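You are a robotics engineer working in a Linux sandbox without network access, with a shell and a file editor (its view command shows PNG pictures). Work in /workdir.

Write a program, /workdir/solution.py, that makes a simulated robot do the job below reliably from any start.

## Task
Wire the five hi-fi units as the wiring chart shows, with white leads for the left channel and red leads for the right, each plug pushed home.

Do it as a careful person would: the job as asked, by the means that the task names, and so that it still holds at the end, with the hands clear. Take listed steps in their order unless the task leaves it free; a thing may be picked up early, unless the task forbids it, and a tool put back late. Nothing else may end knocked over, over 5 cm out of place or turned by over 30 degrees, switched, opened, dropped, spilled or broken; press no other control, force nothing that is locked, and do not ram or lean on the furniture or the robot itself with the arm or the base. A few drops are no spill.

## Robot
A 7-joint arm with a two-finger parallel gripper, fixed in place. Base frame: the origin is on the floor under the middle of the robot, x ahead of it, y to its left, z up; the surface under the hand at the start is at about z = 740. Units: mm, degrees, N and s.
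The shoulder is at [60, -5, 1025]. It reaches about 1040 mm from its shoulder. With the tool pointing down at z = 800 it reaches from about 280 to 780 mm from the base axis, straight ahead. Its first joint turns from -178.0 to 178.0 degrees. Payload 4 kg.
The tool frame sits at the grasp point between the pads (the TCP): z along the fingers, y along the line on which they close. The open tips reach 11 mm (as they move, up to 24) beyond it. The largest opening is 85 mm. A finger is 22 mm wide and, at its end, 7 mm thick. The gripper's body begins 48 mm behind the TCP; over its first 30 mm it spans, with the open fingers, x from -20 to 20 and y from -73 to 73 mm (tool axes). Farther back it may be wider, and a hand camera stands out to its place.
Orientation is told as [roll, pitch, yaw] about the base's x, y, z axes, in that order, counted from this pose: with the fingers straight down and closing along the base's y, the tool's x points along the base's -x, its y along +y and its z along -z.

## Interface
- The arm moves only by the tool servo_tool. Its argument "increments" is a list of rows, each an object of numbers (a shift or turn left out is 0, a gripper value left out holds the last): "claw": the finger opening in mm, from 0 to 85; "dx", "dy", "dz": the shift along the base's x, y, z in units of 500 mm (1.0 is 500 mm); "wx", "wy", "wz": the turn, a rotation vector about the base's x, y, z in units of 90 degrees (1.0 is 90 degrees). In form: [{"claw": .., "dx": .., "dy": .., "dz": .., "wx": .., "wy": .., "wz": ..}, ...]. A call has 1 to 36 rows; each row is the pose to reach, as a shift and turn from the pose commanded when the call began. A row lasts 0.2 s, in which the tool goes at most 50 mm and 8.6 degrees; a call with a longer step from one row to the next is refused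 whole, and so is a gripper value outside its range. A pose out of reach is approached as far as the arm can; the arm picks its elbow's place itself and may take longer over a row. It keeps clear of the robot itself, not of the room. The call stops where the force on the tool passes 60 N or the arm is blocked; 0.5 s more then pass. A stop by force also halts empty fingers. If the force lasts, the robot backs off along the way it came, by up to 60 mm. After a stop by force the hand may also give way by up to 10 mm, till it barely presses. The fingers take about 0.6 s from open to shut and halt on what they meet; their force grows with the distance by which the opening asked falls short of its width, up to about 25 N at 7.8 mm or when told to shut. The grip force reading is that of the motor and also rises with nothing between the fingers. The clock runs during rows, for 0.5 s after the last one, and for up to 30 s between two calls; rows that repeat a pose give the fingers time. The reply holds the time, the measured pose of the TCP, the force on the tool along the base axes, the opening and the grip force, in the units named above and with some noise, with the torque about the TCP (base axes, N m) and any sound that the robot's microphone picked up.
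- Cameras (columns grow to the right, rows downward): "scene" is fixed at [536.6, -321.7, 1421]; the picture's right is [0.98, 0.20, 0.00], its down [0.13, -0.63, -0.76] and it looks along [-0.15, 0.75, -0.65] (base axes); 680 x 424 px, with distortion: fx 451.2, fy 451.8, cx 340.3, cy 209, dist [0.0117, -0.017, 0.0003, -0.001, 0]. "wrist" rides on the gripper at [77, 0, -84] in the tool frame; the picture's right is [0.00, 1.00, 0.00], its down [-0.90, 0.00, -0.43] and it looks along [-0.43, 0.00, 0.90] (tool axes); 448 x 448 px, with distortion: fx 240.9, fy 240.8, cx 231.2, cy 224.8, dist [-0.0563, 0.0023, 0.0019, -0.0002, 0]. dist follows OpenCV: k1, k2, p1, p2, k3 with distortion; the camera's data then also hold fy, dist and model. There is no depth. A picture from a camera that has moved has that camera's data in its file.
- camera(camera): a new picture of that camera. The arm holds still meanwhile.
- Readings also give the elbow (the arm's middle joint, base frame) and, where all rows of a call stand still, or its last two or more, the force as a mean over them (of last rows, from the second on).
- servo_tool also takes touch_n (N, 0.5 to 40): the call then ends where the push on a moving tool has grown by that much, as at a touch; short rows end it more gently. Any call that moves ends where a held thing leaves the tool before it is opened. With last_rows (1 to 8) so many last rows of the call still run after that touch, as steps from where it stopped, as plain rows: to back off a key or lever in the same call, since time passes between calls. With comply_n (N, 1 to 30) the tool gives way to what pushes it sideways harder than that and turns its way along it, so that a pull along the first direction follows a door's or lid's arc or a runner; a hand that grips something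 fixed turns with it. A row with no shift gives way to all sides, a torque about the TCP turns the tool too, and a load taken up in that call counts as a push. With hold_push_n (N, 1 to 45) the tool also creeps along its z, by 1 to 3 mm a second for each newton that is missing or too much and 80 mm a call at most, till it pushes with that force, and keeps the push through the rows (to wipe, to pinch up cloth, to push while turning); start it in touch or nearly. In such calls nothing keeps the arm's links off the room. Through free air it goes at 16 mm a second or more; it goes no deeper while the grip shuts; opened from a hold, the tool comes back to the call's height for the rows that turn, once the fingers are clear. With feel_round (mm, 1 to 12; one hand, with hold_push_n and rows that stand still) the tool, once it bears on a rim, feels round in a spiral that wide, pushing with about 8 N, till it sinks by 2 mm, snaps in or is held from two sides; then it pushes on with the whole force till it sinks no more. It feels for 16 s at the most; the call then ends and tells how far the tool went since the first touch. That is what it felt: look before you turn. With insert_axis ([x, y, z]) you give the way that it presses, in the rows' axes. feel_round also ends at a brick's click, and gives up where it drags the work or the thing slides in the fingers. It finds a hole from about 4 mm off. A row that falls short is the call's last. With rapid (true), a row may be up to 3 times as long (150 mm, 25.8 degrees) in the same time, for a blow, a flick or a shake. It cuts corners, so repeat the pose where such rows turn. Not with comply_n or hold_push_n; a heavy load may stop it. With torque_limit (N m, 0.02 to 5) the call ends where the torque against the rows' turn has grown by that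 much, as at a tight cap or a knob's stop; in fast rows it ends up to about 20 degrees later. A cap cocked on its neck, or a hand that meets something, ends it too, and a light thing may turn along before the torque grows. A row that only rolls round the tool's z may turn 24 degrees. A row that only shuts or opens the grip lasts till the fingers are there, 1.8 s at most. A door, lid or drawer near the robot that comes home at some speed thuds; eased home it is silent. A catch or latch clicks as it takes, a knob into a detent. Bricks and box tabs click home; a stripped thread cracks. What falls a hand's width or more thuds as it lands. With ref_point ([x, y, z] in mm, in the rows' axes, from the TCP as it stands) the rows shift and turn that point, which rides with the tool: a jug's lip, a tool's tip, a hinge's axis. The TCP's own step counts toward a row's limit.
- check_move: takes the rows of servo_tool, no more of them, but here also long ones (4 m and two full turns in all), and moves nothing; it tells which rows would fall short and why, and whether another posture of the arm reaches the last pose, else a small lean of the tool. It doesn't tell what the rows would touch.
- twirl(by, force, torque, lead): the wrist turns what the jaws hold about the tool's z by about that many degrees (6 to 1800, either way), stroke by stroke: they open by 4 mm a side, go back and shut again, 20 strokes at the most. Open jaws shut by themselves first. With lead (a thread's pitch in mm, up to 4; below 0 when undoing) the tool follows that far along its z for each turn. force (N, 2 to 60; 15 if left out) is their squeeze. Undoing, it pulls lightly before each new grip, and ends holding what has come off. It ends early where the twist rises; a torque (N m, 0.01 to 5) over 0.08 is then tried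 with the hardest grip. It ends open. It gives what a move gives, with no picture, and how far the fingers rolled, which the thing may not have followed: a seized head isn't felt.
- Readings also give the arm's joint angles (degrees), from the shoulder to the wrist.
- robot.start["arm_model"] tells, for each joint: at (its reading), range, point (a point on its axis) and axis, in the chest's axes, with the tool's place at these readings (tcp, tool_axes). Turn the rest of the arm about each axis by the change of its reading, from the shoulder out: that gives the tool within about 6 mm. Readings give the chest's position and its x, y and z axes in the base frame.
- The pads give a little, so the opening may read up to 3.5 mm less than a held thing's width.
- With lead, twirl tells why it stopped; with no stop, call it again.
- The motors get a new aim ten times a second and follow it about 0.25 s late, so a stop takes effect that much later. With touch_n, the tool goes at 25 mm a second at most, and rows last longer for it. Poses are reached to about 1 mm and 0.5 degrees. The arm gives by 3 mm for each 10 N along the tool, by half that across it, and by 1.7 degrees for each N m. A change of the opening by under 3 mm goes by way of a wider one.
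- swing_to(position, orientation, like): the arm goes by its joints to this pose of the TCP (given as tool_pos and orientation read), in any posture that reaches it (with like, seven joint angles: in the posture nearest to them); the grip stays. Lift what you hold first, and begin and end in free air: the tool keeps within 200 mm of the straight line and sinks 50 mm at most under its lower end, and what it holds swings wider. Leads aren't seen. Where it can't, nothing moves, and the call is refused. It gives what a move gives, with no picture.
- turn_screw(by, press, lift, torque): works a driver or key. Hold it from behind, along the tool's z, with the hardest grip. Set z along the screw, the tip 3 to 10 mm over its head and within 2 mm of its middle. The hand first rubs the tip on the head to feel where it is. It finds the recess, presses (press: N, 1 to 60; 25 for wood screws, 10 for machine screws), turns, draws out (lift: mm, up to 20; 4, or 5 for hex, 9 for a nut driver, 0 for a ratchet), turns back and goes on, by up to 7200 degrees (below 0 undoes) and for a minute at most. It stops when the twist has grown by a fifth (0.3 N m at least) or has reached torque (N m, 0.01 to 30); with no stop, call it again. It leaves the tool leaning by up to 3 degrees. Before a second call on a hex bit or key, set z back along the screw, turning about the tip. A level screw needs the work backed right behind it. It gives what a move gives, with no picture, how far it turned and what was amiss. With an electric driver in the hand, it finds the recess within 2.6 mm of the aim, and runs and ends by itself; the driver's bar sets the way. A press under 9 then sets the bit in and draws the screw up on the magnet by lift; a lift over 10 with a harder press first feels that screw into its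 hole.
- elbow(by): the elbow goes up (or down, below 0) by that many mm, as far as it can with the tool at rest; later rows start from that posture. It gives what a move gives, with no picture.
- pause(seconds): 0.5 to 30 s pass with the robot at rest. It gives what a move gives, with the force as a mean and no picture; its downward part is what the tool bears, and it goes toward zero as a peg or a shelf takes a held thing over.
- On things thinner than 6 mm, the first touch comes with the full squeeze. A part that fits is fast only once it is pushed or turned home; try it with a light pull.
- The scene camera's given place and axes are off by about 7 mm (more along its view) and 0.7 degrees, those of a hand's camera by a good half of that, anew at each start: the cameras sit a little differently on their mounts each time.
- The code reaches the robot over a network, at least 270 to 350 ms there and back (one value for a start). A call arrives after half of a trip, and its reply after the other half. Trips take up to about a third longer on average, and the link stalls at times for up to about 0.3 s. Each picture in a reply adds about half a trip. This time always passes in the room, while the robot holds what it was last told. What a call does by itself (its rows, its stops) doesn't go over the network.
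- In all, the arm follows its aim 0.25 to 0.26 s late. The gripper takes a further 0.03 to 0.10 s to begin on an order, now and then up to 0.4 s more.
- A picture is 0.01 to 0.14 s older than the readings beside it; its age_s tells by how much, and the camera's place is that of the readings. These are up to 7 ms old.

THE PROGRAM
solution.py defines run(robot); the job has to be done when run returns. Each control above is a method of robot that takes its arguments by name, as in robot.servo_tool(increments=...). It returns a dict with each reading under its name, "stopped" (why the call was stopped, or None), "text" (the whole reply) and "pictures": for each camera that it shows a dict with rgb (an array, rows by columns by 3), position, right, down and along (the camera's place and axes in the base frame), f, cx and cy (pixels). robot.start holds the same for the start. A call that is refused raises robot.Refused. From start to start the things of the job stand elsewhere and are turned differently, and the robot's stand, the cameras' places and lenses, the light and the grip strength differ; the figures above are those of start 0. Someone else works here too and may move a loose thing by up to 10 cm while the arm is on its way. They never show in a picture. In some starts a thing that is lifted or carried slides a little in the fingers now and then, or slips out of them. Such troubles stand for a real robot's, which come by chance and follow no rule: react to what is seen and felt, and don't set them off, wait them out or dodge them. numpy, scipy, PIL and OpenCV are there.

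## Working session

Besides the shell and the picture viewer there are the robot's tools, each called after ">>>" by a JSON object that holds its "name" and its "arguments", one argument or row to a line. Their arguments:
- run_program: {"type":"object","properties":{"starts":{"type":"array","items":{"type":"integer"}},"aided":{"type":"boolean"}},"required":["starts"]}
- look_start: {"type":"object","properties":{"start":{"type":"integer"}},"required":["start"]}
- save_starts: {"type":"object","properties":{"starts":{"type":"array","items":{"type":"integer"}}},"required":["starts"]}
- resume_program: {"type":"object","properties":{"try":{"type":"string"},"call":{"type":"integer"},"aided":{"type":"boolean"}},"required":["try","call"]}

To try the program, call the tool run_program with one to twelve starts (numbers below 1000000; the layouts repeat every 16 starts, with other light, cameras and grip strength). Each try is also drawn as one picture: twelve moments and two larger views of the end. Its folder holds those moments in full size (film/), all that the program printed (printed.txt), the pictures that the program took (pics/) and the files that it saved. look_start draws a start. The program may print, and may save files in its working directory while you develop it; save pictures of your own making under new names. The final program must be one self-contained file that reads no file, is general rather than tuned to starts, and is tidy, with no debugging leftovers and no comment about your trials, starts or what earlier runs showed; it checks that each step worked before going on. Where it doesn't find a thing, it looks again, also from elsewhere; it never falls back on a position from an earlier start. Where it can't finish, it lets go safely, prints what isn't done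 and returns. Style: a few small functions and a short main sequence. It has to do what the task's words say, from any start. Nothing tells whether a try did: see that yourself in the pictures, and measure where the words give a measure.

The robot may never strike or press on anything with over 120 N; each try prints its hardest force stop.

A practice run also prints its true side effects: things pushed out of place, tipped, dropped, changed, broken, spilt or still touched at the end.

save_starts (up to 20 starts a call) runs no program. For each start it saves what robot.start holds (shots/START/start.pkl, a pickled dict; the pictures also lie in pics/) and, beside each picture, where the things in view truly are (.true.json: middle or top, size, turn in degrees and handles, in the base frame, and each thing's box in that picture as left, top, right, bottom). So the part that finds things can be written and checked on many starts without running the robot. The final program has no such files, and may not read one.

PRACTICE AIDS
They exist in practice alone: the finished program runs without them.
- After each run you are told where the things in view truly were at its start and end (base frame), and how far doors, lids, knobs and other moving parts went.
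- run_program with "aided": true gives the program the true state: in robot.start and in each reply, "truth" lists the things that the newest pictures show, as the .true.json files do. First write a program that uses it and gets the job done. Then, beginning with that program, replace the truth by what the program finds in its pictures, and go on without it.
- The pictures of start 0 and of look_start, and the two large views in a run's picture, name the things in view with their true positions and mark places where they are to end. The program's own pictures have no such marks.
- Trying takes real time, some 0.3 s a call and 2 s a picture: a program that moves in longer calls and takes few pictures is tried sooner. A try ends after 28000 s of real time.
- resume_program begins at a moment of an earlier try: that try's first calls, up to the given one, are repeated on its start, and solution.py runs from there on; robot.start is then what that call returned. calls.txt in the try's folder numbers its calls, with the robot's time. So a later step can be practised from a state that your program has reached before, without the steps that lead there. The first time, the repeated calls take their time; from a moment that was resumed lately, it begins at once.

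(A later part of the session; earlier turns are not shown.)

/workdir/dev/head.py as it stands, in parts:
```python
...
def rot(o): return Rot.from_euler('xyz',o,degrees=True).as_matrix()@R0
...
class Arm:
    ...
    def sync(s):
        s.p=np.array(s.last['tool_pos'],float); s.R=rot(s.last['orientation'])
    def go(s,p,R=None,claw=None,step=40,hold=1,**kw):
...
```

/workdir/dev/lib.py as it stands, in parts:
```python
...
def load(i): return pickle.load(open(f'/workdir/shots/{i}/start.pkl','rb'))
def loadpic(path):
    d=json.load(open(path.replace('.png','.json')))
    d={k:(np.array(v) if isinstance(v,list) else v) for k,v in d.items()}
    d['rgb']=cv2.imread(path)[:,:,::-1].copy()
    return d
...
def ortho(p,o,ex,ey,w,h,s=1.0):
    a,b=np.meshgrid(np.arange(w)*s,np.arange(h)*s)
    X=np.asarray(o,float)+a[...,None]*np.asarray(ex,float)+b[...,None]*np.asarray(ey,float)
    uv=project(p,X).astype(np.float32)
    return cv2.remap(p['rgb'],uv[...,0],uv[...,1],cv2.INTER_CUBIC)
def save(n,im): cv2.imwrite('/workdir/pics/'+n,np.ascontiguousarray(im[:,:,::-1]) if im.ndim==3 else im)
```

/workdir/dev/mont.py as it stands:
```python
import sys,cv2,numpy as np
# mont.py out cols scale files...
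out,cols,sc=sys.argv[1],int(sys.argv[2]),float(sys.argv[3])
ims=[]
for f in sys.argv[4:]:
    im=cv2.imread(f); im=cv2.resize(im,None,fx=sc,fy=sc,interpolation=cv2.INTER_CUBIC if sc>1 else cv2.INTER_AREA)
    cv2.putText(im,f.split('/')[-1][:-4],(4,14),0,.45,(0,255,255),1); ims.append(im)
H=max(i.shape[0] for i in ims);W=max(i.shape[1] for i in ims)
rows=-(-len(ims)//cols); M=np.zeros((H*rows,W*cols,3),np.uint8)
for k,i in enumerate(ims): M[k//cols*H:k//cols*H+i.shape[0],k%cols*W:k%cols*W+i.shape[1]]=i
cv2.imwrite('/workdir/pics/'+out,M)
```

```bash
cd /workdir; sed 's/contact_force[^|]*| //; s/time_s: //; s/orientation/o/; s/mean force/F/; s/| finger_gap.*gripper_force: [0-9.]*//' runs/005_start5/printed.txt | grep '^go'| cut -c1-200 | head -32
```

```text
go [ 569.5 -214.6  793.7] -> 51.7 | tool_pos: [569.3, -214.6, 794.0] | o: [0.0, -9.3, -0.2] | F: [-9.91, -0.05, -2.54] | torque: [0.05, 0.22, 0.04]  | heard: snap
go [ 571.  -214.6  793.5] -> 53.1 | tool_pos: [570.3, -214.6, 793.9] | o: [0.0, -9.2, -0.2] | F: [-11.19, -0.43, -3.26] | torque: [-0.03, 0.27, 0.02] 
go [ 572.5 -214.6  793.3] -> 54.6 | tool_pos: [570.3, -214.6, 793.9] | o: [0.0, -9.2, -0.2] | F: [-13.83, 0.16, -1.04] | torque: [0.01, 0.2, 0.05] 
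go [ 574.  -214.6  793.1] -> 56.1 | tool_pos: [570.3, -214.6, 793.9] | o: [0.0, -9.2, -0.2] | F: [-15.74, -0.07, -0.83] | torque: [-0.01, 0.21, 0.04] 
go [ 575.5 -214.6  792.9] -> 57.5 | tool_pos: [570.4, -214.6, 793.9] | o: [0.0, -9.1, -0.3] | F: [-17.02, -0.44, -0.11] | torque: [-0.01, 0.23, 0.07] 
go [ 577.  -214.6  792.7] -> 59.0 | tool_pos: [570.4, -214.7, 793.9] | o: [0.1, -9.0, -0.3] | F: [-21.87, 1.0, 2.99] | torque: [-0.01, 0.21, 0.04] 
go [ 578.5 -214.6  792.5] -> 60.4 | tool_pos: [570.7, -214.8, 793.7] | o: [0.2, -8.8, -0.2] | F: [-24.12, 1.9, 5.4] | torque: [0.04, 0.28, 0.08] 
go [ 580.  -214.6  792.3] -> 61.9 | tool_pos: [570.8, -214.8, 793.6] | o: [0.3, -8.7, -0.3] | F: [-24.93, 1.1, 4.57] | torque: [0.03, 0.28, 0.08] 
go [ 581.5 -214.6  792.1] -> 63.3 | tool_pos: [570.9, -214.7, 793.5] | o: [0.2, -8.4, -0.3] | F: [-27.59, 1.54, 5.55] | torque: [0.04, 0.35, 0.08] 
go [ 583.  -214.6  791.9] -> 64.8 | tool_pos: [571.4, -214.7, 793.3] | o: [0.3, -8.1, -0.3] | F: [-29.1, 2.11, 6.05] | torque: [0.05, 0.46, 0.09] 
go [ 581.5 -214.6  791.9] -> 66.7 | tool_pos: [571.6, -214.9, 792.9] | o: [0.3, -8.2, -0.3] | F: [-28.49, 2.44, 6.47] | torque: [0.04, 0.52, 0.05] 
go [ 580.  -214.6  791.9] -> 68.2 | tool_pos: [571.5, -214.9, 792.9] | o: [0.2, -8.3, -0.3] | F: [-26.53, 1.3, 5.27] | torque: [0.01, 0.47, 0.08] 
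go [ 578.5 -214.6  791.9] -> 69.6 | tool_pos: [571.5, -214.9, 792.8] | o: [0.2, -8.4, -0.2] | F: [-23.34, 1.42, 4.49] | torque: [0.03, 0.45, 0.04] 
go [ 577.  -214.6  791.9] -> 71.1 | tool_pos: [571.5, -214.9, 792.7] | o: [0.1, -8.6, -0.3] | F: [-20.67, 0.95, 3.61] | torque: [0.01, 0.43, 0.07] 
go [ 575.5 -214.6  791.9] -> 72.5 | tool_pos: [571.4, -214.9, 792.7] | o: [0.1, -8.6, -0.2] | F: [-17.15, 1.2, 0.5] | torque: [0.05, 0.47, -0.03] 
go [ 574.  -214.6  791.9] -> 73.9 | tool_pos: [571.4, -214.8, 792.6] | o: [0.0, -8.8, -0.2] | F: [-14.85, 0.0, -0.18] | torque: [-0.05, 0.44, -0.03] 
go [ 572.5 -214.6  791.9] -> 75.4 | tool_pos: [571.3, -214.8, 792.5] | o: [0.0, -9.0, -0.2] | F: [-12.15, 0.8, 0.25] | torque: [0.01, 0.43, 0.01] 
go [ 571.  -214.6  791.9] -> 76.8 | tool_pos: [571.2, -214.8, 792.4] | o: [-0.1, -9.2, -0.1] | F: [-8.48, 0.0, -1.05] | torque: [0.0, 0.4, -0.01] 
go [ 569.5 -214.6  791.9] -> 78.3 | tool_pos: [571.2, -214.8, 792.4] | o: [-0.1, -9.2, -0.1] | F: [-5.86, -0.2, -3.59] | torque: [-0.05, 0.38, -0.03] 
go [ 568.  -214.6  791.9] -> 79.8 | tool_pos: [571.1, -214.8, 792.4] | o: [-0.2, -9.5, -0.1] | F: [-2.34, -1.33, -4.84] | torque: [-0.02, 0.37, -0.05] 
go [ 566.5 -214.6  791.9] -> 81.2 | tool_pos: [571.1, -214.7, 792.4] | o: [-0.2, -9.5, -0.1] | F: [-2.46, -1.31, -5.36] | torque: [-0.01, 0.35, -0.04] 
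go [ 565.  -214.6  791.9] -> 82.7 | tool_pos: [570.9, -214.8, 792.5] | o: [-0.3, -9.8, -0.1] | F: [1.0, -1.82, -5.33] | torque: [-0.02, 0.31, -0.05] 
go [ 563.5 -214.6  791.9] -> 84.1 | tool_pos: [570.8, -214.8, 792.4] | o: [-0.3, -10.0, 0.0] | F: [4.72, -1.52, -6.14] | torque: [-0.05, 0.22, -0.03] 
go [ 562.  -214.6  791.9] -> 85.6 | tool_pos: [570.7, -214.7, 792.5] | o: [-0.3, -10.1, -0.1] | F: [8.29, -2.56, -8.34] | torque: [-0.08, 0.2, -0.04] 
go [ 560.5 -214.6  791.9] -> 87.0 | tool_pos: [570.4, -214.7, 792.5] | o: [-0.3, -10.2, -0.1] | F: [9.65, -2.64, -8.73] | torque: [-0.03, 0.19, -0.07] 
go [ 559.  -214.6  791.9] -> 88.5 | tool_pos: [568.4, -214.5, 792.6] | o: [-0.3, -10.2, -0.2] | F: [8.96, -3.32, -8.57] | torque: [-0.04, 0.18, -0.14] 
go [ 557.5 -214.6  791.9] -> 89.9 | tool_pos: [568.2, -214.6, 792.6] | o: [-0.3, -10.3, -0.1] | F: [9.1, -2.65, -7.59] | torque: [-0.07, 0.1, -0.07] 
go [ 556.  -214.6  791.9] -> 91.3 | tool_pos: [565.4, -214.4, 792.8] | o: [-0.3, -10.2, -0.1] | F: [8.89, -2.0, -8.15] | torque: [-0.06, 0.2, -0.07] 
go [ 554.5 -214.6  791.9] -> 92.8 | tool_pos: [564.4, -214.3, 792.7] | o: [-0.4, -10.3, -0.2] | F: [9.18, -3.12, -7.37] | torque: [-0.08, 0.12, -0.13] 
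go [ 553.  -214.6  791.9] -> 94.2 | tool_pos: [563.0, -214.5, 792.9] | o: [-0.3, -10.2, -0.1] | F: [8.83, -2.05, -8.2] | torque: [-0.04, 0.19, -0.1] 
go [ 551.5 -214.6  791.9] -> 95.7 | tool_pos: [561.5, -214.2, 793.2] | o: [-0.3, -10.2, -0.1] | F: [8.93, -2.02, -7.94] | torque: [-0.03, 0.21, -0.1] 
go [ 550.  -214.6  791.9] -> 97.1 | tool_pos: [557.0, -214.2, 793.3] | o: [-0.2, -10.1, -0.1] | F: [2.83, -1.22, -4.58] | torque: [0.02, 0.12, -0.08] 
```

```bash
cd /workdir; cat >> dev/lib.py <<'E'
from scipy.spatial.transform import Rotation as Rot
def corr(p,m):
    m=np.array(m,float)
    A=np.c_[p['right'],p['down'],p['along']]
    B=A@Rot.from_rotvec(m[3:],degrees=True).as_matrix()
    return dict(p,position=p['position']+A@m[:3],right=B[:,0],down=B[:,1],along=B[:,2])
M5=[-0.756,-1.817,5.439,-0.04,0.409,0.387]
E
python3 -c "
import sys; sys.path.insert(0,'dev')
from lib import *
p=corr(loadpic('runs/004_start5/pics/056_wrist.png'),M5)
a=ortho(p,[800,150,812],[0,-1,0],[-1,0,0],1400,500,.5)
D=pickle.load(open('/workdir/runs/003_start5/calib.pkl','rb'))
b=np.hstack([ortho(corr(D[i][1],M5),[589.3,y,830],[0,-1,0],[0,0,-1],700,220,.5) for i,y in ((12,150),(0,-200))])
p=corr(loadpic('runs/004_start5/pics/012_wrist.png'),M5)
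c=np.hstack([cv2.resize(loadpic(f'runs/004_start5/pics/{n}_wrist.png')['rgb'][225:345,195:265],None,fx=5,fy=5,interpolation=cv2.INTER_CUBIC) for n in ('010','012','014','049')])
save('o.png',np.vstack([a,b,c]))
"
cat > dev/ik.py <<'E'
import sys; sys.path.insert(0,'/workdir/dev')
from lib import *
from head import rot
from scipy.optimize import least_squares
s=load(5); m=s['arm_model']; P=np.array(m['point'])+[0,0,1024.8]; A=np.array(m['axis']); q0=np.array(m['at'])
def fk(q):
    R=np.eye(3); t=np.zeros(3); el=None
    for i in range(7):
        if i==3: el=R@P[3]+t
        Ri=Rot.from_rotvec(A[i]*(q[i]-q0[i]),degrees=True).as_matrix()
        t=t+R@(P[i]-Ri@P[i]); R=R@Ri
    return R@(np.array(m['tcp'])+[0,0,1024.8])+t,R@np.array(m['tool_axes']).T,el
for r in (330,400,500,600,700,760):
  for pit in (0,-10,-20):
    o=[]
    for q3 in (0,20,40,60,80):
        R=rot([0,pit,0])
        def f(x):
            q=np.r_[x[:2],q3,x[2:]]; p,Q,_=fk(q); return np.r_[p-[r,0,770],300*Rot.from_matrix(Q@R.T).as_rotvec()]
        z=least_squares(f,[q3/3,40,90,-q3/2,55,-170]); q=np.r_[z.x[:2],q3,z.x[2:]]
        o.append('%s%s'%(q[[1,3,4,5,6]].round().astype(int).tolist(),'' if z.cost<1 else 'X'))
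    print(r,pit,*o)
E
python3 dev/ik.py
```

```text
330 0 [30, 139, 0, 11, -180] [31, 140, -43, 15, -135] [35, 140, -63, 24, -114] [43, 141, -71, 39, -103] [58, 141, -75, 60, -96]
330 -10 [30, 149, 0, -9, -180] [31, 149, 410, -14, -588] [34, 150, -110, 24, -66] [42, 150, -99, 37, -74] [56, 151, -91, 58, -78]
330 -20 [36, 159, 0, -36, -180] [37, 160, 20, -38, -197] [41, 160, 39, -43, -213] [48, 161, -124, 53, -46] [60, 161, -288, -68, 125]
400 0 [34, 126, 0, 20, -180] [34, 127, -30, 23, -150] [39, 128, -51, 31, -129] [47, 128, -64, 45, -115] [63, 128, -73, 66, -106]
400 -10 [32, 136, -1, 2, -179] [33, 137, -80, 11, -99] [37, 137, -85, 23, -95] [45, 138, -86, 39, -93] [60, 138, -87, 61, -92]
400 -20 [34, 146, 0, -20, -180] [34, 147, 30, -23, -210] [39, 147, -129, 31, -51] [47, 148, -114, 45, -65] [62, 148, -104, 65, -75]
500 0 [40, 107, 0, 32, -180] [41, 108, -23, 35, -159] [46, 109, -43, 42, -141] [55, 109, -59, 55, -127] [69, 109, -73, 74, -119]
500 -10 [37, 118, 0, 15, -180] [38, 119, -41, 19, -141] [42, 119, -62, 30, -122] [52, 119, -75, 45, -112] [67, 120, -84, 67, -108]
500 -20 [36, 128, 1, -4, -181] [37, 129, -111, 13, -71] [42, 129, -102, 26, -83] [51, 129, -99, 42, -89] [67, 130, -99, 65, -94]
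600 0 [49, 86, 0, 45, -180] [50, 87, -21, 47, -164] [54, 87, -40, 54, -150] [62, 87, -58, 65, -138] [74, 88, -73, 81, -131]
600 -10 [45, 98, 0, 27, -180] [46, 99, -29, 31, -155] [50, 99, -51, 39, -138] [59, 99, -68, 53, -127] [72, 100, -82, 72, -122]
600 -20 [42, 109, 0, 9, -179] [43, 110, -58, 16, -126] [48, 110, -77, 28, -112] [57, 110, -87, 45, -109] [72, 111, -96, 67, -110]
700 0 [60, 59, 0, 61, -180] [61, 59, -20, 62, -169] [64, 60, -39, 68, -159] [70, 60, -57, 76, -151] [79, 61, -75, 87, -147]
700 -10 [54, 75, 0, 41, -180] [55, 75, -24, 44, -163] [59, 76, -46, 51, -150] [66, 76, -64, 62, -141] [77, 76, -82, 76, -136]
700 -20 [50, 88, 0, 22, -180] [51, 88, -36, 26, -151] [56, 89, -61, 36, -134] [64, 89, -78, 50, -127] [76, 89, -92, 68, -125]
760 0 [71, 35, 0, 74, -180] [71, 35, -20, 76, -173] [73, 36, -39, 79, -167] [77, 36, -58, 84, -163] [82, 37, -77, 91, -160]
760 -10 [62, 57, 0, 51, -180] [62, 58, -22, 53, -168] [66, 58, -43, 59, -158] [71, 58, -63, 68, -151] [79, 59, -81, 79, -147]
760 -20 [56, 73, 0, 31, -180] [57, 73, -30, 34, -159] [61, 74, -54, 42, -145] [68, 74, -73, 54, -137] [79, 74, -90, 69, -135]
```

View /workdir/pics/o.png

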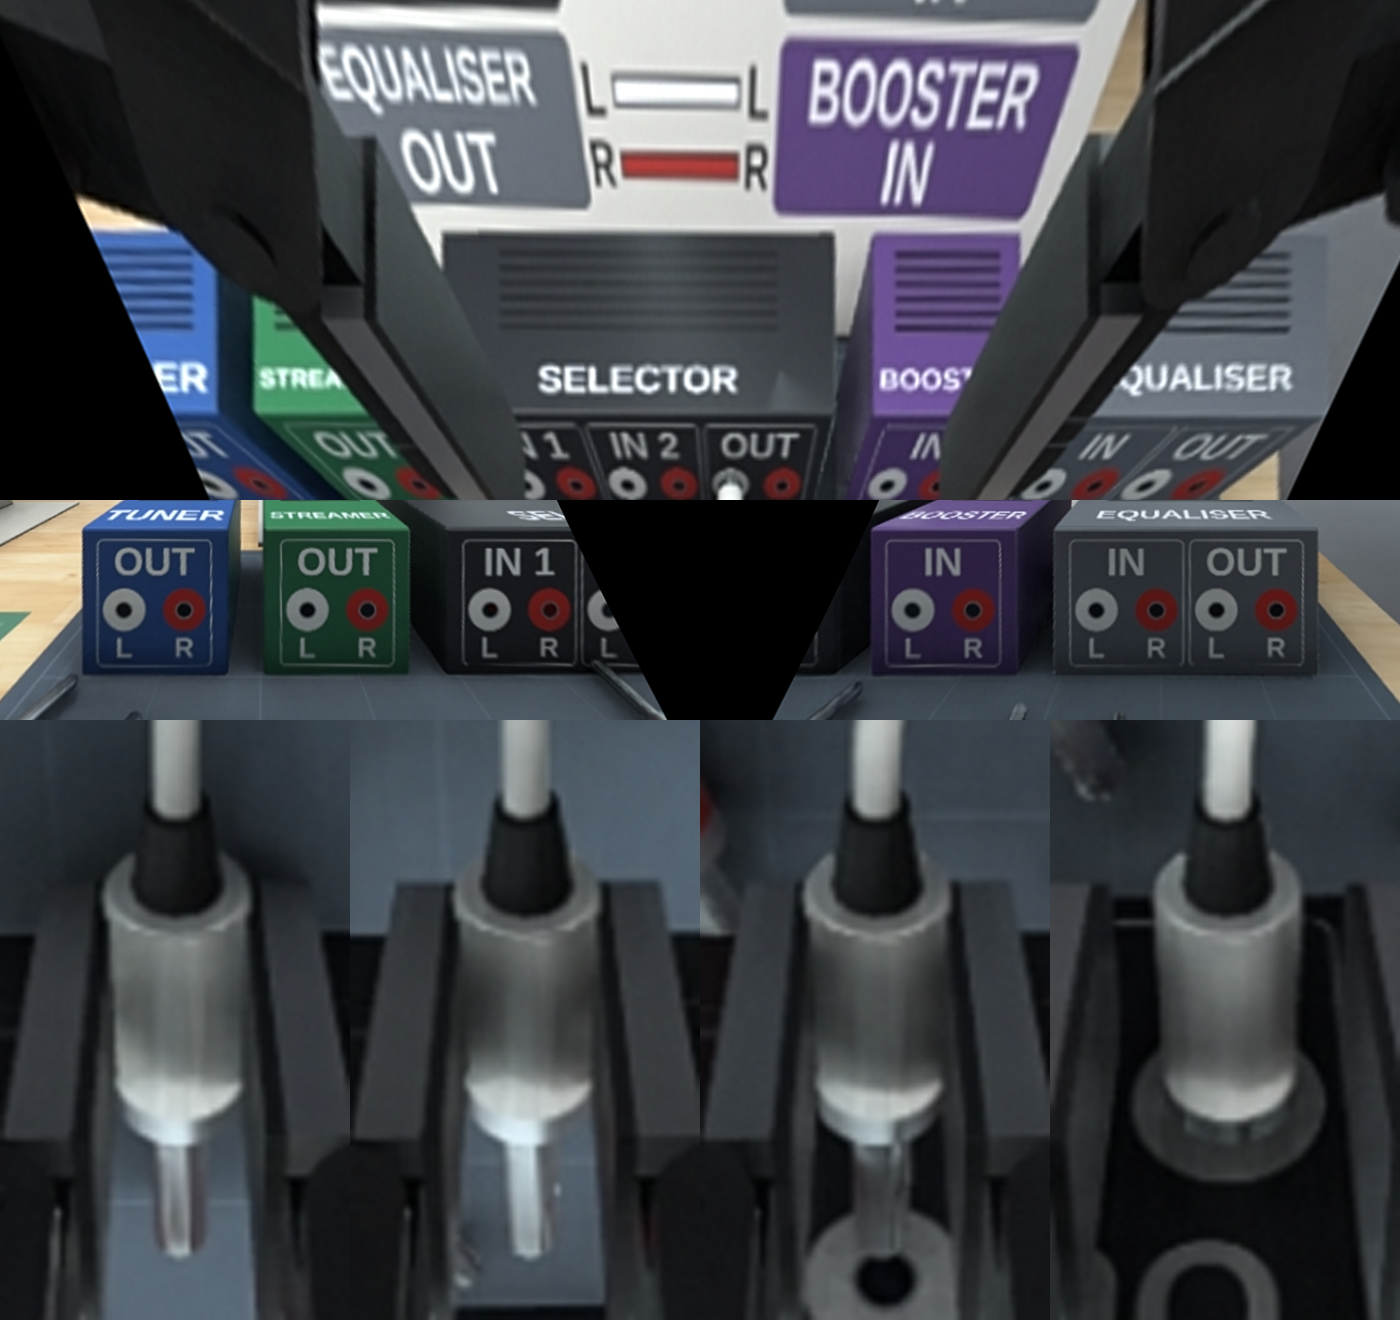

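>>> {"name": "save_starts", "arguments": {
  "starts": [16,17,18,19,20,21,22,23,24,25,26,27,28,29,30,31]
}}

```text
shots/16: start.pkl, pics/000_scene.true.json, pics/000_wrist.true.json
shots/17: start.pkl, pics/000_scene.true.json, pics/000_wrist.true.json
shots/18: start.pkl, pics/000_scene.true.json, pics/000_wrist.true.json
shots/19: start.pkl, pics/000_scene.true.json, pics/000_wrist.true.json
shots/20: start.pkl, pics/000_scene.true.json, pics/000_wrist.true.json
shots/21: start.pkl, pics/000_scene.true.json, pics/000_wrist.true.json
shots/22: start.pkl, pics/000_scene.true.json, pics/000_wrist.true.json
shots/23: start.pkl, pics/000_scene.true.json, pics/000_wrist.true.json
shots/24: start.pkl, pics/000_scene.true.json, pics/000_wrist.true.json
shots/25: start.pkl, pics/000_scene.true.json, pics/000_wrist.true.json
shots/26: start.pkl, pics/000_scene.true.json, pics/000_wrist.true.json
shots/27: start.pkl, pics/000_scene.true.json, pics/000_wrist.true.json
shots/28: start.pkl, pics/000_scene.true.json, pics/000_wrist.true.json
shots/29: start.pkl, pics/000_scene.true.json, pics/000_wrist.true.json
shots/30: start.pkl, pics/000_scene.true.json, pics/000_wrist.true.json
shots/31: start.pkl, pics/000_scene.true.json, pics/000_wrist.true.json
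```

```bash
mkdir -p /workdir/src; cd /workdir; cat > src/a_base.py <<'E'
"""Wires five hi-fi units with eight jack leads, as the wiring chart shows.

Work is done in the rack frame: x points into the units' fronts (x = 0), y runs
to the left along them and z is the height over the floor. Units: mm, degrees, N.
"""
import itertools
from collections import namedtuple

import cv2
import numpy as np
from scipy import ndimage
from scipy.optimize import least_squares, minimize
from scipy.spatial.transform import Rotation

CHART = [(("streamer", "OUT"), ("selector", "IN 1")),
         (("tuner", "OUT"), ("selector", "IN 2")),
         (("selector", "OUT"), ("equaliser", "IN")),
         (("equaliser", "OUT"), ("booster", "IN"))]
PORTS = {"tuner": ["OUT"], "streamer": ["OUT"], "booster": ["IN"],
         "equaliser": ["IN", "OUT"], "selector": ["IN 1", "IN 2", "OUT"]}
HUES = {"tuner": 217, "streamer": 142, "booster": 270}
COLOURS = ("white", "red")

TABLE = 740.0
UNIT_HEIGHT, UNIT_DEPTH = 75.0, 90.0
SOCKET_HEIGHT, SOCKET_PITCH, RING_RADIUS = 34.0, 30.0, 10.8

UP = np.array([0.0, 0.0, 1.0])
FINGERS_DOWN = np.diag([-1.0, 1.0, -1.0])
CAMERA_IN_TOOL = np.array([77.0, 0.0, -85.0])


class Trouble(Exception):
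    """A step did not work."""


# ---------------------------------------------------------------- geometry

def turn(yaw=0.0, pitch=0.0):
    """Rotation whose x axis has this heading and rises by pitch."""
    return Rotation.from_euler("yz", [-pitch, yaw], degrees=True).as_matrix()


def wrap(angle):
    return (angle + 180.0) % 360.0 - 180.0


def grid(origin, along_rows, along_columns, rows, columns):
    i, j = np.mgrid[:rows, :columns]
    return origin + i[..., None] * np.array(along_rows) + j[..., None] * np.array(along_columns)


def ramp(value, low, high):
    return np.clip((value - low) / (high - low), 0.0, 1.0)


def peaks(score, least, window):
    found = np.argwhere((score == ndimage.maximum_filter(score, window)) & (score > least))
    return sorted(map(tuple, found), key=lambda at: -score[at])


Frame = namedtuple("Frame", "origin axes")
BASE = Frame(np.zeros(3), np.eye(3))


class View:
    """A picture and its camera's pose in a frame, corrected for the camera's mount."""

    def __init__(self, picture, frame=BASE, mount=np.zeros(6)):
        axes = np.column_stack([picture["right"], picture["down"], picture["along"]])
        self.picture = picture
        self.eye = (picture["position"] + axes @ mount[:3] - frame.origin) @ frame.axes
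        self.axes = frame.axes.T @ axes @ Rotation.from_rotvec(mount[3:], degrees=True).as_matrix()

    def project(self, points):
        p = self.picture
        x, y, z = np.moveaxis((points - self.eye) @ self.axes, -1, 0)
        x, y = x / np.maximum(z, 1.0), y / np.maximum(z, 1.0)
        k1, k2, p1, p2, k3 = p.get("dist", np.zeros(5))
        r = np.minimum(x * x + y * y, 2.5)
        gain = 1 + r * (k1 + r * (k2 + r * k3))
        column = x * gain + 2 * p1 * x * y + p2 * (r + 2 * x * x)
        row = y * gain + 2 * p2 * x * y + p1 * (r + 2 * y * y)
        return np.stack([column * p["f"] + p["cx"], row * p.get("fy", p["f"]) + p["cy"]], -1)

    def sample(self, points):
        """Colours at a two-dimensional array of points; black outside the picture."""
        pixels = np.clip(self.project(points), -9, 4000).astype(np.float32)
        rgb = cv2.remap(self.picture["rgb"].astype(np.float32), pixels, None, cv2.INTER_CUBIC)
        return np.maximum(rgb, 0)


E
cat > src/c_rack.py <<'E'
# ---------------------------------------------------------------- the units

def paint(rgb, hue):
    """How much each pixel looks like strong paint of this hue."""
    h, s, v = np.moveaxis(cv2.cvtColor(rgb / 255, cv2.COLOR_RGB2HSV), -1, 0)
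    return ramp(abs(wrap(h - hue)), 28, 16) * ramp(s, 0.33, 0.48) * ramp(v, 0.05, 0.12)


def rough_rack(pictures):
    """The rack frame, from the line on which the three coloured units stand; or None."""
    cell, half = 6.0, 200
    floor = grid([-cell * half, -cell * half, TABLE + UNIT_HEIGHT * 0.7],
                 [cell, 0, 0], [0, cell, 0], 2 * half + 1, 2 * half + 1)
    spots = []
    for hue in HUES.values():
        masks = [paint(View(picture).sample(floor), hue) for picture in pictures]
        blobs = [ndimage.gaussian_filter(m, 22 / cell) - ndimage.gaussian_filter(m, 70 / cell) for m in masks]
        spots.append([(floor[at][:2], blob[at]) for blob in blobs for at in peaks(blob, 0.12, 15)[:6]])
    best, frame = 0.0, None
    for choice in itertools.product(*spots):
        places = np.array([place for place, _ in choice])
        middle = places.mean(0)
        _, spread, (along, across) = np.linalg.svd(places - middle)
        across = across * np.sign(across @ middle)
        apart = [abs((a - b) @ along) for a, b in itertools.combinations(places, 2)]
        score = sum(strength for _, strength in choice) - spread[1] / 60
        if min(apart) > 60 and max(apart) < 620 and 400 < across @ middle < 800 and score > best:
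            best = score
            frame = Frame(np.append(middle - across * UNIT_DEPTH / 2, 0.0),
                          turn(np.degrees(np.arctan2(across[1], across[0]))))
    return frame


E
cat > dev/t_rough.py <<'E'
import sys,time; sys.path.insert(0,'/workdir/dev')
import lib
exec(open('/workdir/src/a_base.py').read()+open('/workdir/src/c_rack.py').read())
out=[]
for i in range(32):
    s=lib.load(i); t=time.time()
    r=[]
    for pics in ([s['pictures']['scene']],[s['pictures']['scene'],s['pictures']['wrist']]):
        f=rough_rack(pics)
        if f is None: r.append(None); continue
        r.append((round(np.degrees(np.arctan2(f.axes[1,0],f.axes[0,0])),1),(f.origin@f.axes).round()[:2].tolist()))
    print(i,i%16,r,round(time.time()-t,2))
E
python3 dev/t_rough.py | sort -k2,2n
```

```text
0 0 [(np.float64(36.1), [669.0, 177.0]), (np.float64(36.1), [669.0, 177.0])] 0.95
16 0 [(np.float64(-3.8), [571.0, 747.0]), (np.float64(-3.8), [571.0, 747.0])] 0.73
1 1 [(np.float64(35.5), [659.0, 43.0]), (np.float64(34.7), [656.0, 64.0])] 0.76
17 1 [(np.float64(37.0), [646.0, 10.0]), (np.float64(33.7), [659.0, 25.0])] 0.75
18 2 [(np.float64(-7.7), [587.0, 12.0]), (np.float64(-7.8), [588.0, 10.0])] 0.87
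2 2 [(np.float64(-7.3), [594.0, -11.0]), (np.float64(-7.3), [594.0, -11.0])] 0.78
19 3 [(np.float64(-2.3), [544.0, 26.0]), (np.float64(-2.3), [544.0, 26.0])] 0.71
3 3 [(np.float64(0.0), [555.0, 16.0]), (np.float64(0.0), [555.0, 16.0])] 0.77
20 4 [(np.float64(42.1), [650.0, 57.0]), (np.float64(42.1), [650.0, 57.0])] 0.74
4 4 [(np.float64(34.9), [648.0, 131.0]), (np.float64(34.9), [648.0, 131.0])] 0.8
21 5 [(np.float64(-8.3), [619.0, 51.0]), (np.float64(-8.3), [619.0, 51.0])] 0.81
5 5 [(np.float64(0.3), [606.0, -113.0]), (np.float64(2.3), [606.0, -126.0])] 0.65
22 6 [(np.float64(-49.4), [649.0, 583.0]), (np.float64(-50.5), [634.0, 589.0])] 0.79
6 6 [(np.float64(-8.5), [599.0, -17.0]), (np.float64(-8.0), [600.0, -16.0])] 0.74
23 7 [(np.float64(-0.7), [552.0, -83.0]), (np.float64(-0.7), [552.0, -83.0])] 0.79
7 7 [(np.float64(0.3), [559.0, -69.0]), (np.float64(0.0), [561.0, -78.0])] 0.59
24 8 [(np.float64(-9.6), [594.0, -36.0]), (np.float64(-1.6), [619.0, -125.0])] 0.79
8 8 [(np.float64(-7.7), [613.0, -45.0]), (np.float64(-7.1), [610.0, -51.0])] 0.58
25 9 [(np.float64(-45.0), [647.0, -38.0]), (np.float64(-45.0), [647.0, -38.0])] 0.83
9 9 [(np.float64(-54.3), [632.0, 78.0]), (np.float64(-54.3), [632.0, 78.0])] 0.72
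10 10 [(np.float64(37.4), [647.0, 35.0]), (np.float64(37.4), [647.0, 35.0])] 0.67
26 10 [(np.float64(37.4), [643.0, 38.0]), (np.float64(37.4), [643.0, 38.0])] 0.72
11 11 [(np.float64(42.5), [675.0, 99.0]), (np.float64(42.5), [675.0, 99.0])] 0.87
27 11 [(np.float64(39.7), [692.0, 126.0]), (np.float64(39.7), [692.0, 126.0])] 0.64
12 12 [(np.float64(-0.4), [610.0, -91.0]), (np.float64(0.2), [607.0, -93.0])] 0.84
28 12 [(np.float64(-0.4), [596.0, -83.0]), (np.float64(-0.4), [596.0, -83.0])] 0.65
13 13 [(np.float64(-5.3), [596.0, 64.0]), (np.float64(-5.7), [596.0, 80.0])] 0.79
29 13 [(np.float64(-9.9), [582.0, 140.0]), (np.float64(-9.9), [582.0, 140.0])] 0.81
14 14 [(np.float64(-1.3), [603.0, -81.0]), (np.float64(-1.3), [603.0, -81.0])] 0.75
30 14 [(np.float64(-7.1), [611.0, -5.0]), (np.float64(-7.1), [611.0, -5.0])] 0.79
15 15 [(np.float64(-8.4), [515.0, 39.0]), (np.float64(-2.7), [530.0, -1.0])] 0.81
31 15 [(np.float64(-1.6), [550.0, -31.0]), (np.float64(-1.6), [550.0, -31.0])] 0.7
```

```bash
cd /workdir; python3 - <<'E'
s=open('src/a_base.py').read()
a=s.index('PORTS = '); b=s.index('COLOURS =')
s=s[:a]+'''Unit = namedtuple("Unit", "name hue ports")
UNITS = [Unit("tuner", 217, ["OUT"]), Unit("streamer", 142, ["OUT"]),
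         Unit("selector", None, ["IN 1", "IN 2", "OUT"]),
         Unit("booster", 270, ["IN"]), Unit("equaliser", None, ["IN", "OUT"])]
'''+s[b:]
s=s.replace('UNIT_HEIGHT, UNIT_DEPTH = 75.0, 90.0','UNIT_HEIGHT, UNIT_DEPTH, UNIT_STEP = 75.0, 90.0, 61.5')
open('src/a_base.py','w').write(s)
E
cat > src/c_rack.py <<'E'
# ---------------------------------------------------------------- the units

def socket_plan():
    """Each socket's name (unit, port, colour) and about where it lies along the rack."""
    plan, y = {}, 0.0
    for unit in UNITS:
        for port, colour in itertools.product(unit.ports, COLOURS):
            plan[unit.name, port, colour] = y
            y -= SOCKET_PITCH
        y -= UNIT_STEP - SOCKET_PITCH
    middle = min(plan.values()) / 2
    return {name: y - middle for name, y in plan.items()}


def paint(rgb, hue):
    """How much each pixel looks like strong paint of this hue, or like black for no hue."""
    h, s, v = np.moveaxis(cv2.cvtColor(rgb / 255, cv2.COLOR_RGB2HSV), -1, 0)
    if hue is None:
        return ramp(v, 0.36, 0.24) * ramp(s, 0.5, 0.35) * (v > 0.01)
    return ramp(abs(wrap(h - hue)), 28, 16) * ramp(s, 0.33, 0.48) * ramp(v, 0.04, 0.1)


def rack_evidence(view, axes, cell=6.0):
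    """For rack origins on a grid with these axes: how well the units' colours fit the view."""
    places = grid([380.0, -900.0, 0.0], [cell, 0, 0], [0, cell, 0], 80, 300) @ axes.T
    top, front, ground = (view.sample(places + UP * (TABLE + h)) for h in (UNIT_HEIGHT, 14.0, 0.0))
    total = 0.0
    for unit in UNITS[:-1]:
        ys = [y for name, y in socket_plan().items() if name[0] == unit.name]
        width = round((np.ptp(ys) + 40) / cell)
        for rgb, x, depth, weight in ((top, UNIT_DEPTH / 2, UNIT_DEPTH, 0.18), (front, 0, cell, 0.07),
                                      (ground, -40, 60, -0.15)):
            share = ndimage.uniform_filter(paint(rgb, unit.hue), (round(depth / cell), width))
            total = total + weight * ndimage.shift(share, (-x / cell, -np.mean(ys) / cell), order=1)
    at = np.unravel_index(np.argmax(total), total.shape)
    return total[at], Frame(places[at], axes)


def rough_rack(pictures):
    """The rack frame to within a few centimetres, or None if no picture shows the units."""
    found = [rack_evidence(View(picture), turn(yaw)) for picture in pictures for yaw in range(-120, 121, 3)]
    score, frame = max(found, key=lambda pair: pair[0])
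    print(round(score, 2), end=' ')
    return frame if score > 0.4 else None


E
sed -i 's/round(np.degrees(np.arctan2(f.axes\[1,0\],f.axes\[0,0\])),1)/int(round(np.degrees(np.arctan2(f.axes[1,0],f.axes[0,0]))))/; s/for pics in (\[s\[.pictures.\]\[.scene.\]\],.*/for pics in ([s["pictures"]["scene"]],[s["pictures"]["wrist"]]):/; s/range(32)/[a+b for a in range(16) for b in (0,16)]/' dev/t_rough.py; python3 dev/t_rough.py
```

```text
0.61 0.25 0 0 [(45, [680.0, -60.0]), None] 6.93
0.42 0.25 16 0 [(42, [680.0, -42.0]), None] 6.8
0.48 0.45 1 1 [(45, [650.0, -192.0]), (42, [626.0, -162.0])] 7.13
0.53 0.57 17 1 [(45, [638.0, -204.0]), (45, [644.0, -204.0])] 6.68
0.64 0.45 2 2 [(0, [578.0, -222.0]), (0, [596.0, -198.0])] 6.8
0.56 0.53 18 2 [(0, [572.0, -222.0]), (0, [578.0, -204.0])] 6.88
0.7 0.54 3 3 [(0, [536.0, -114.0]), (0, [548.0, -96.0])] 6.25
0.75 0.38 19 3 [(0, [530.0, -102.0]), None] 7.35
0.63 0.25 4 4 [(45, [638.0, -90.0]), None] 7.73
0.56 0.25 20 4 [(45, [626.0, -84.0]), None] 6.43
0.68 0.53 5 5 [(0, [596.0, -204.0]), (3, [584.0, -234.0])] 7.35
0.5 0.35 21 5 [(-6, [602.0, -108.0]), None] 7.27
0.64 0.6 6 6 [(0, [584.0, -234.0]), (0, [590.0, -252.0])] 6.62
0.45 0.42 22 6 [(0, [608.0, -246.0]), (0, [584.0, -252.0])] 6.47
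0.67 0.55 7 7 [(0, [524.0, -204.0]), (0, [542.0, -198.0])] 7.27
0.64 0.59 23 7 [(0, [536.0, -186.0]), (0, [530.0, -204.0])] 7.0
0.62 0.44 8 8 [(0, [596.0, -270.0]), (0, [590.0, -252.0])] 7.66
0.57 0.65 24 8 [(-3, [578.0, -228.0]), (0, [590.0, -246.0])] 6.94
0.68 0.42 9 9 [(-45, [620.0, -132.0]), (-45, [638.0, -144.0])] 6.4
0.59 0.42 25 9 [(-45, [620.0, -168.0]), (-45, [638.0, -150.0])] 6.14
0.55 0.5 10 10 [(45, [644.0, -174.0]), (45, [632.0, -144.0])] 6.07
0.51 0.48 26 10 [(45, [638.0, -186.0]), (45, [626.0, -144.0])] 5.36
0.61 0.32 11 11 [(45, [680.0, -36.0]), None] 5.14
0.59 0.25 27 11 [(45, [686.0, -42.0]), None] 5.64
0.65 0.67 12 12 [(0, [596.0, -198.0]), (0, [590.0, -198.0])] 5.81
0.68 0.34 28 12 [(0, [590.0, -192.0]), None] 6.5
0.58 0.51 13 13 [(0, [590.0, -96.0]), (0, [590.0, -96.0])] 7.18
0.66 0.56 29 13 [(0, [578.0, -108.0]), (0, [590.0, -102.0])] 7.42
0.58 0.52 14 14 [(0, [596.0, -198.0]), (0, [590.0, -192.0])] 6.4
0.51 0.45 30 14 [(0, [590.0, -222.0]), (-3, [584.0, -162.0])] 5.84
0.58 0.6 15 15 [(0, [512.0, -156.0]), (0, [536.0, -144.0])] 6.8
0.73 0.55 31 15 [(0, [530.0, -144.0]), (0, [536.0, -150.0])] 6.76
```

```bash
cd /workdir; for i in 16 21 22 17 26 30; do cp shots/$i/pics/000_scene.png pics/s$i.png; cp shots/$i/pics/000_wrist.png pics/w$i.png; done; python3 dev/mont.py m.png 3 .9 pics/s{16,21,22,17,26,30}.png; python3 dev/mont.py o.png 4 1 shots/{9,14,25,30,10,8,13,22}/pics/000_wrist.png
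```

```text
(no output)
```

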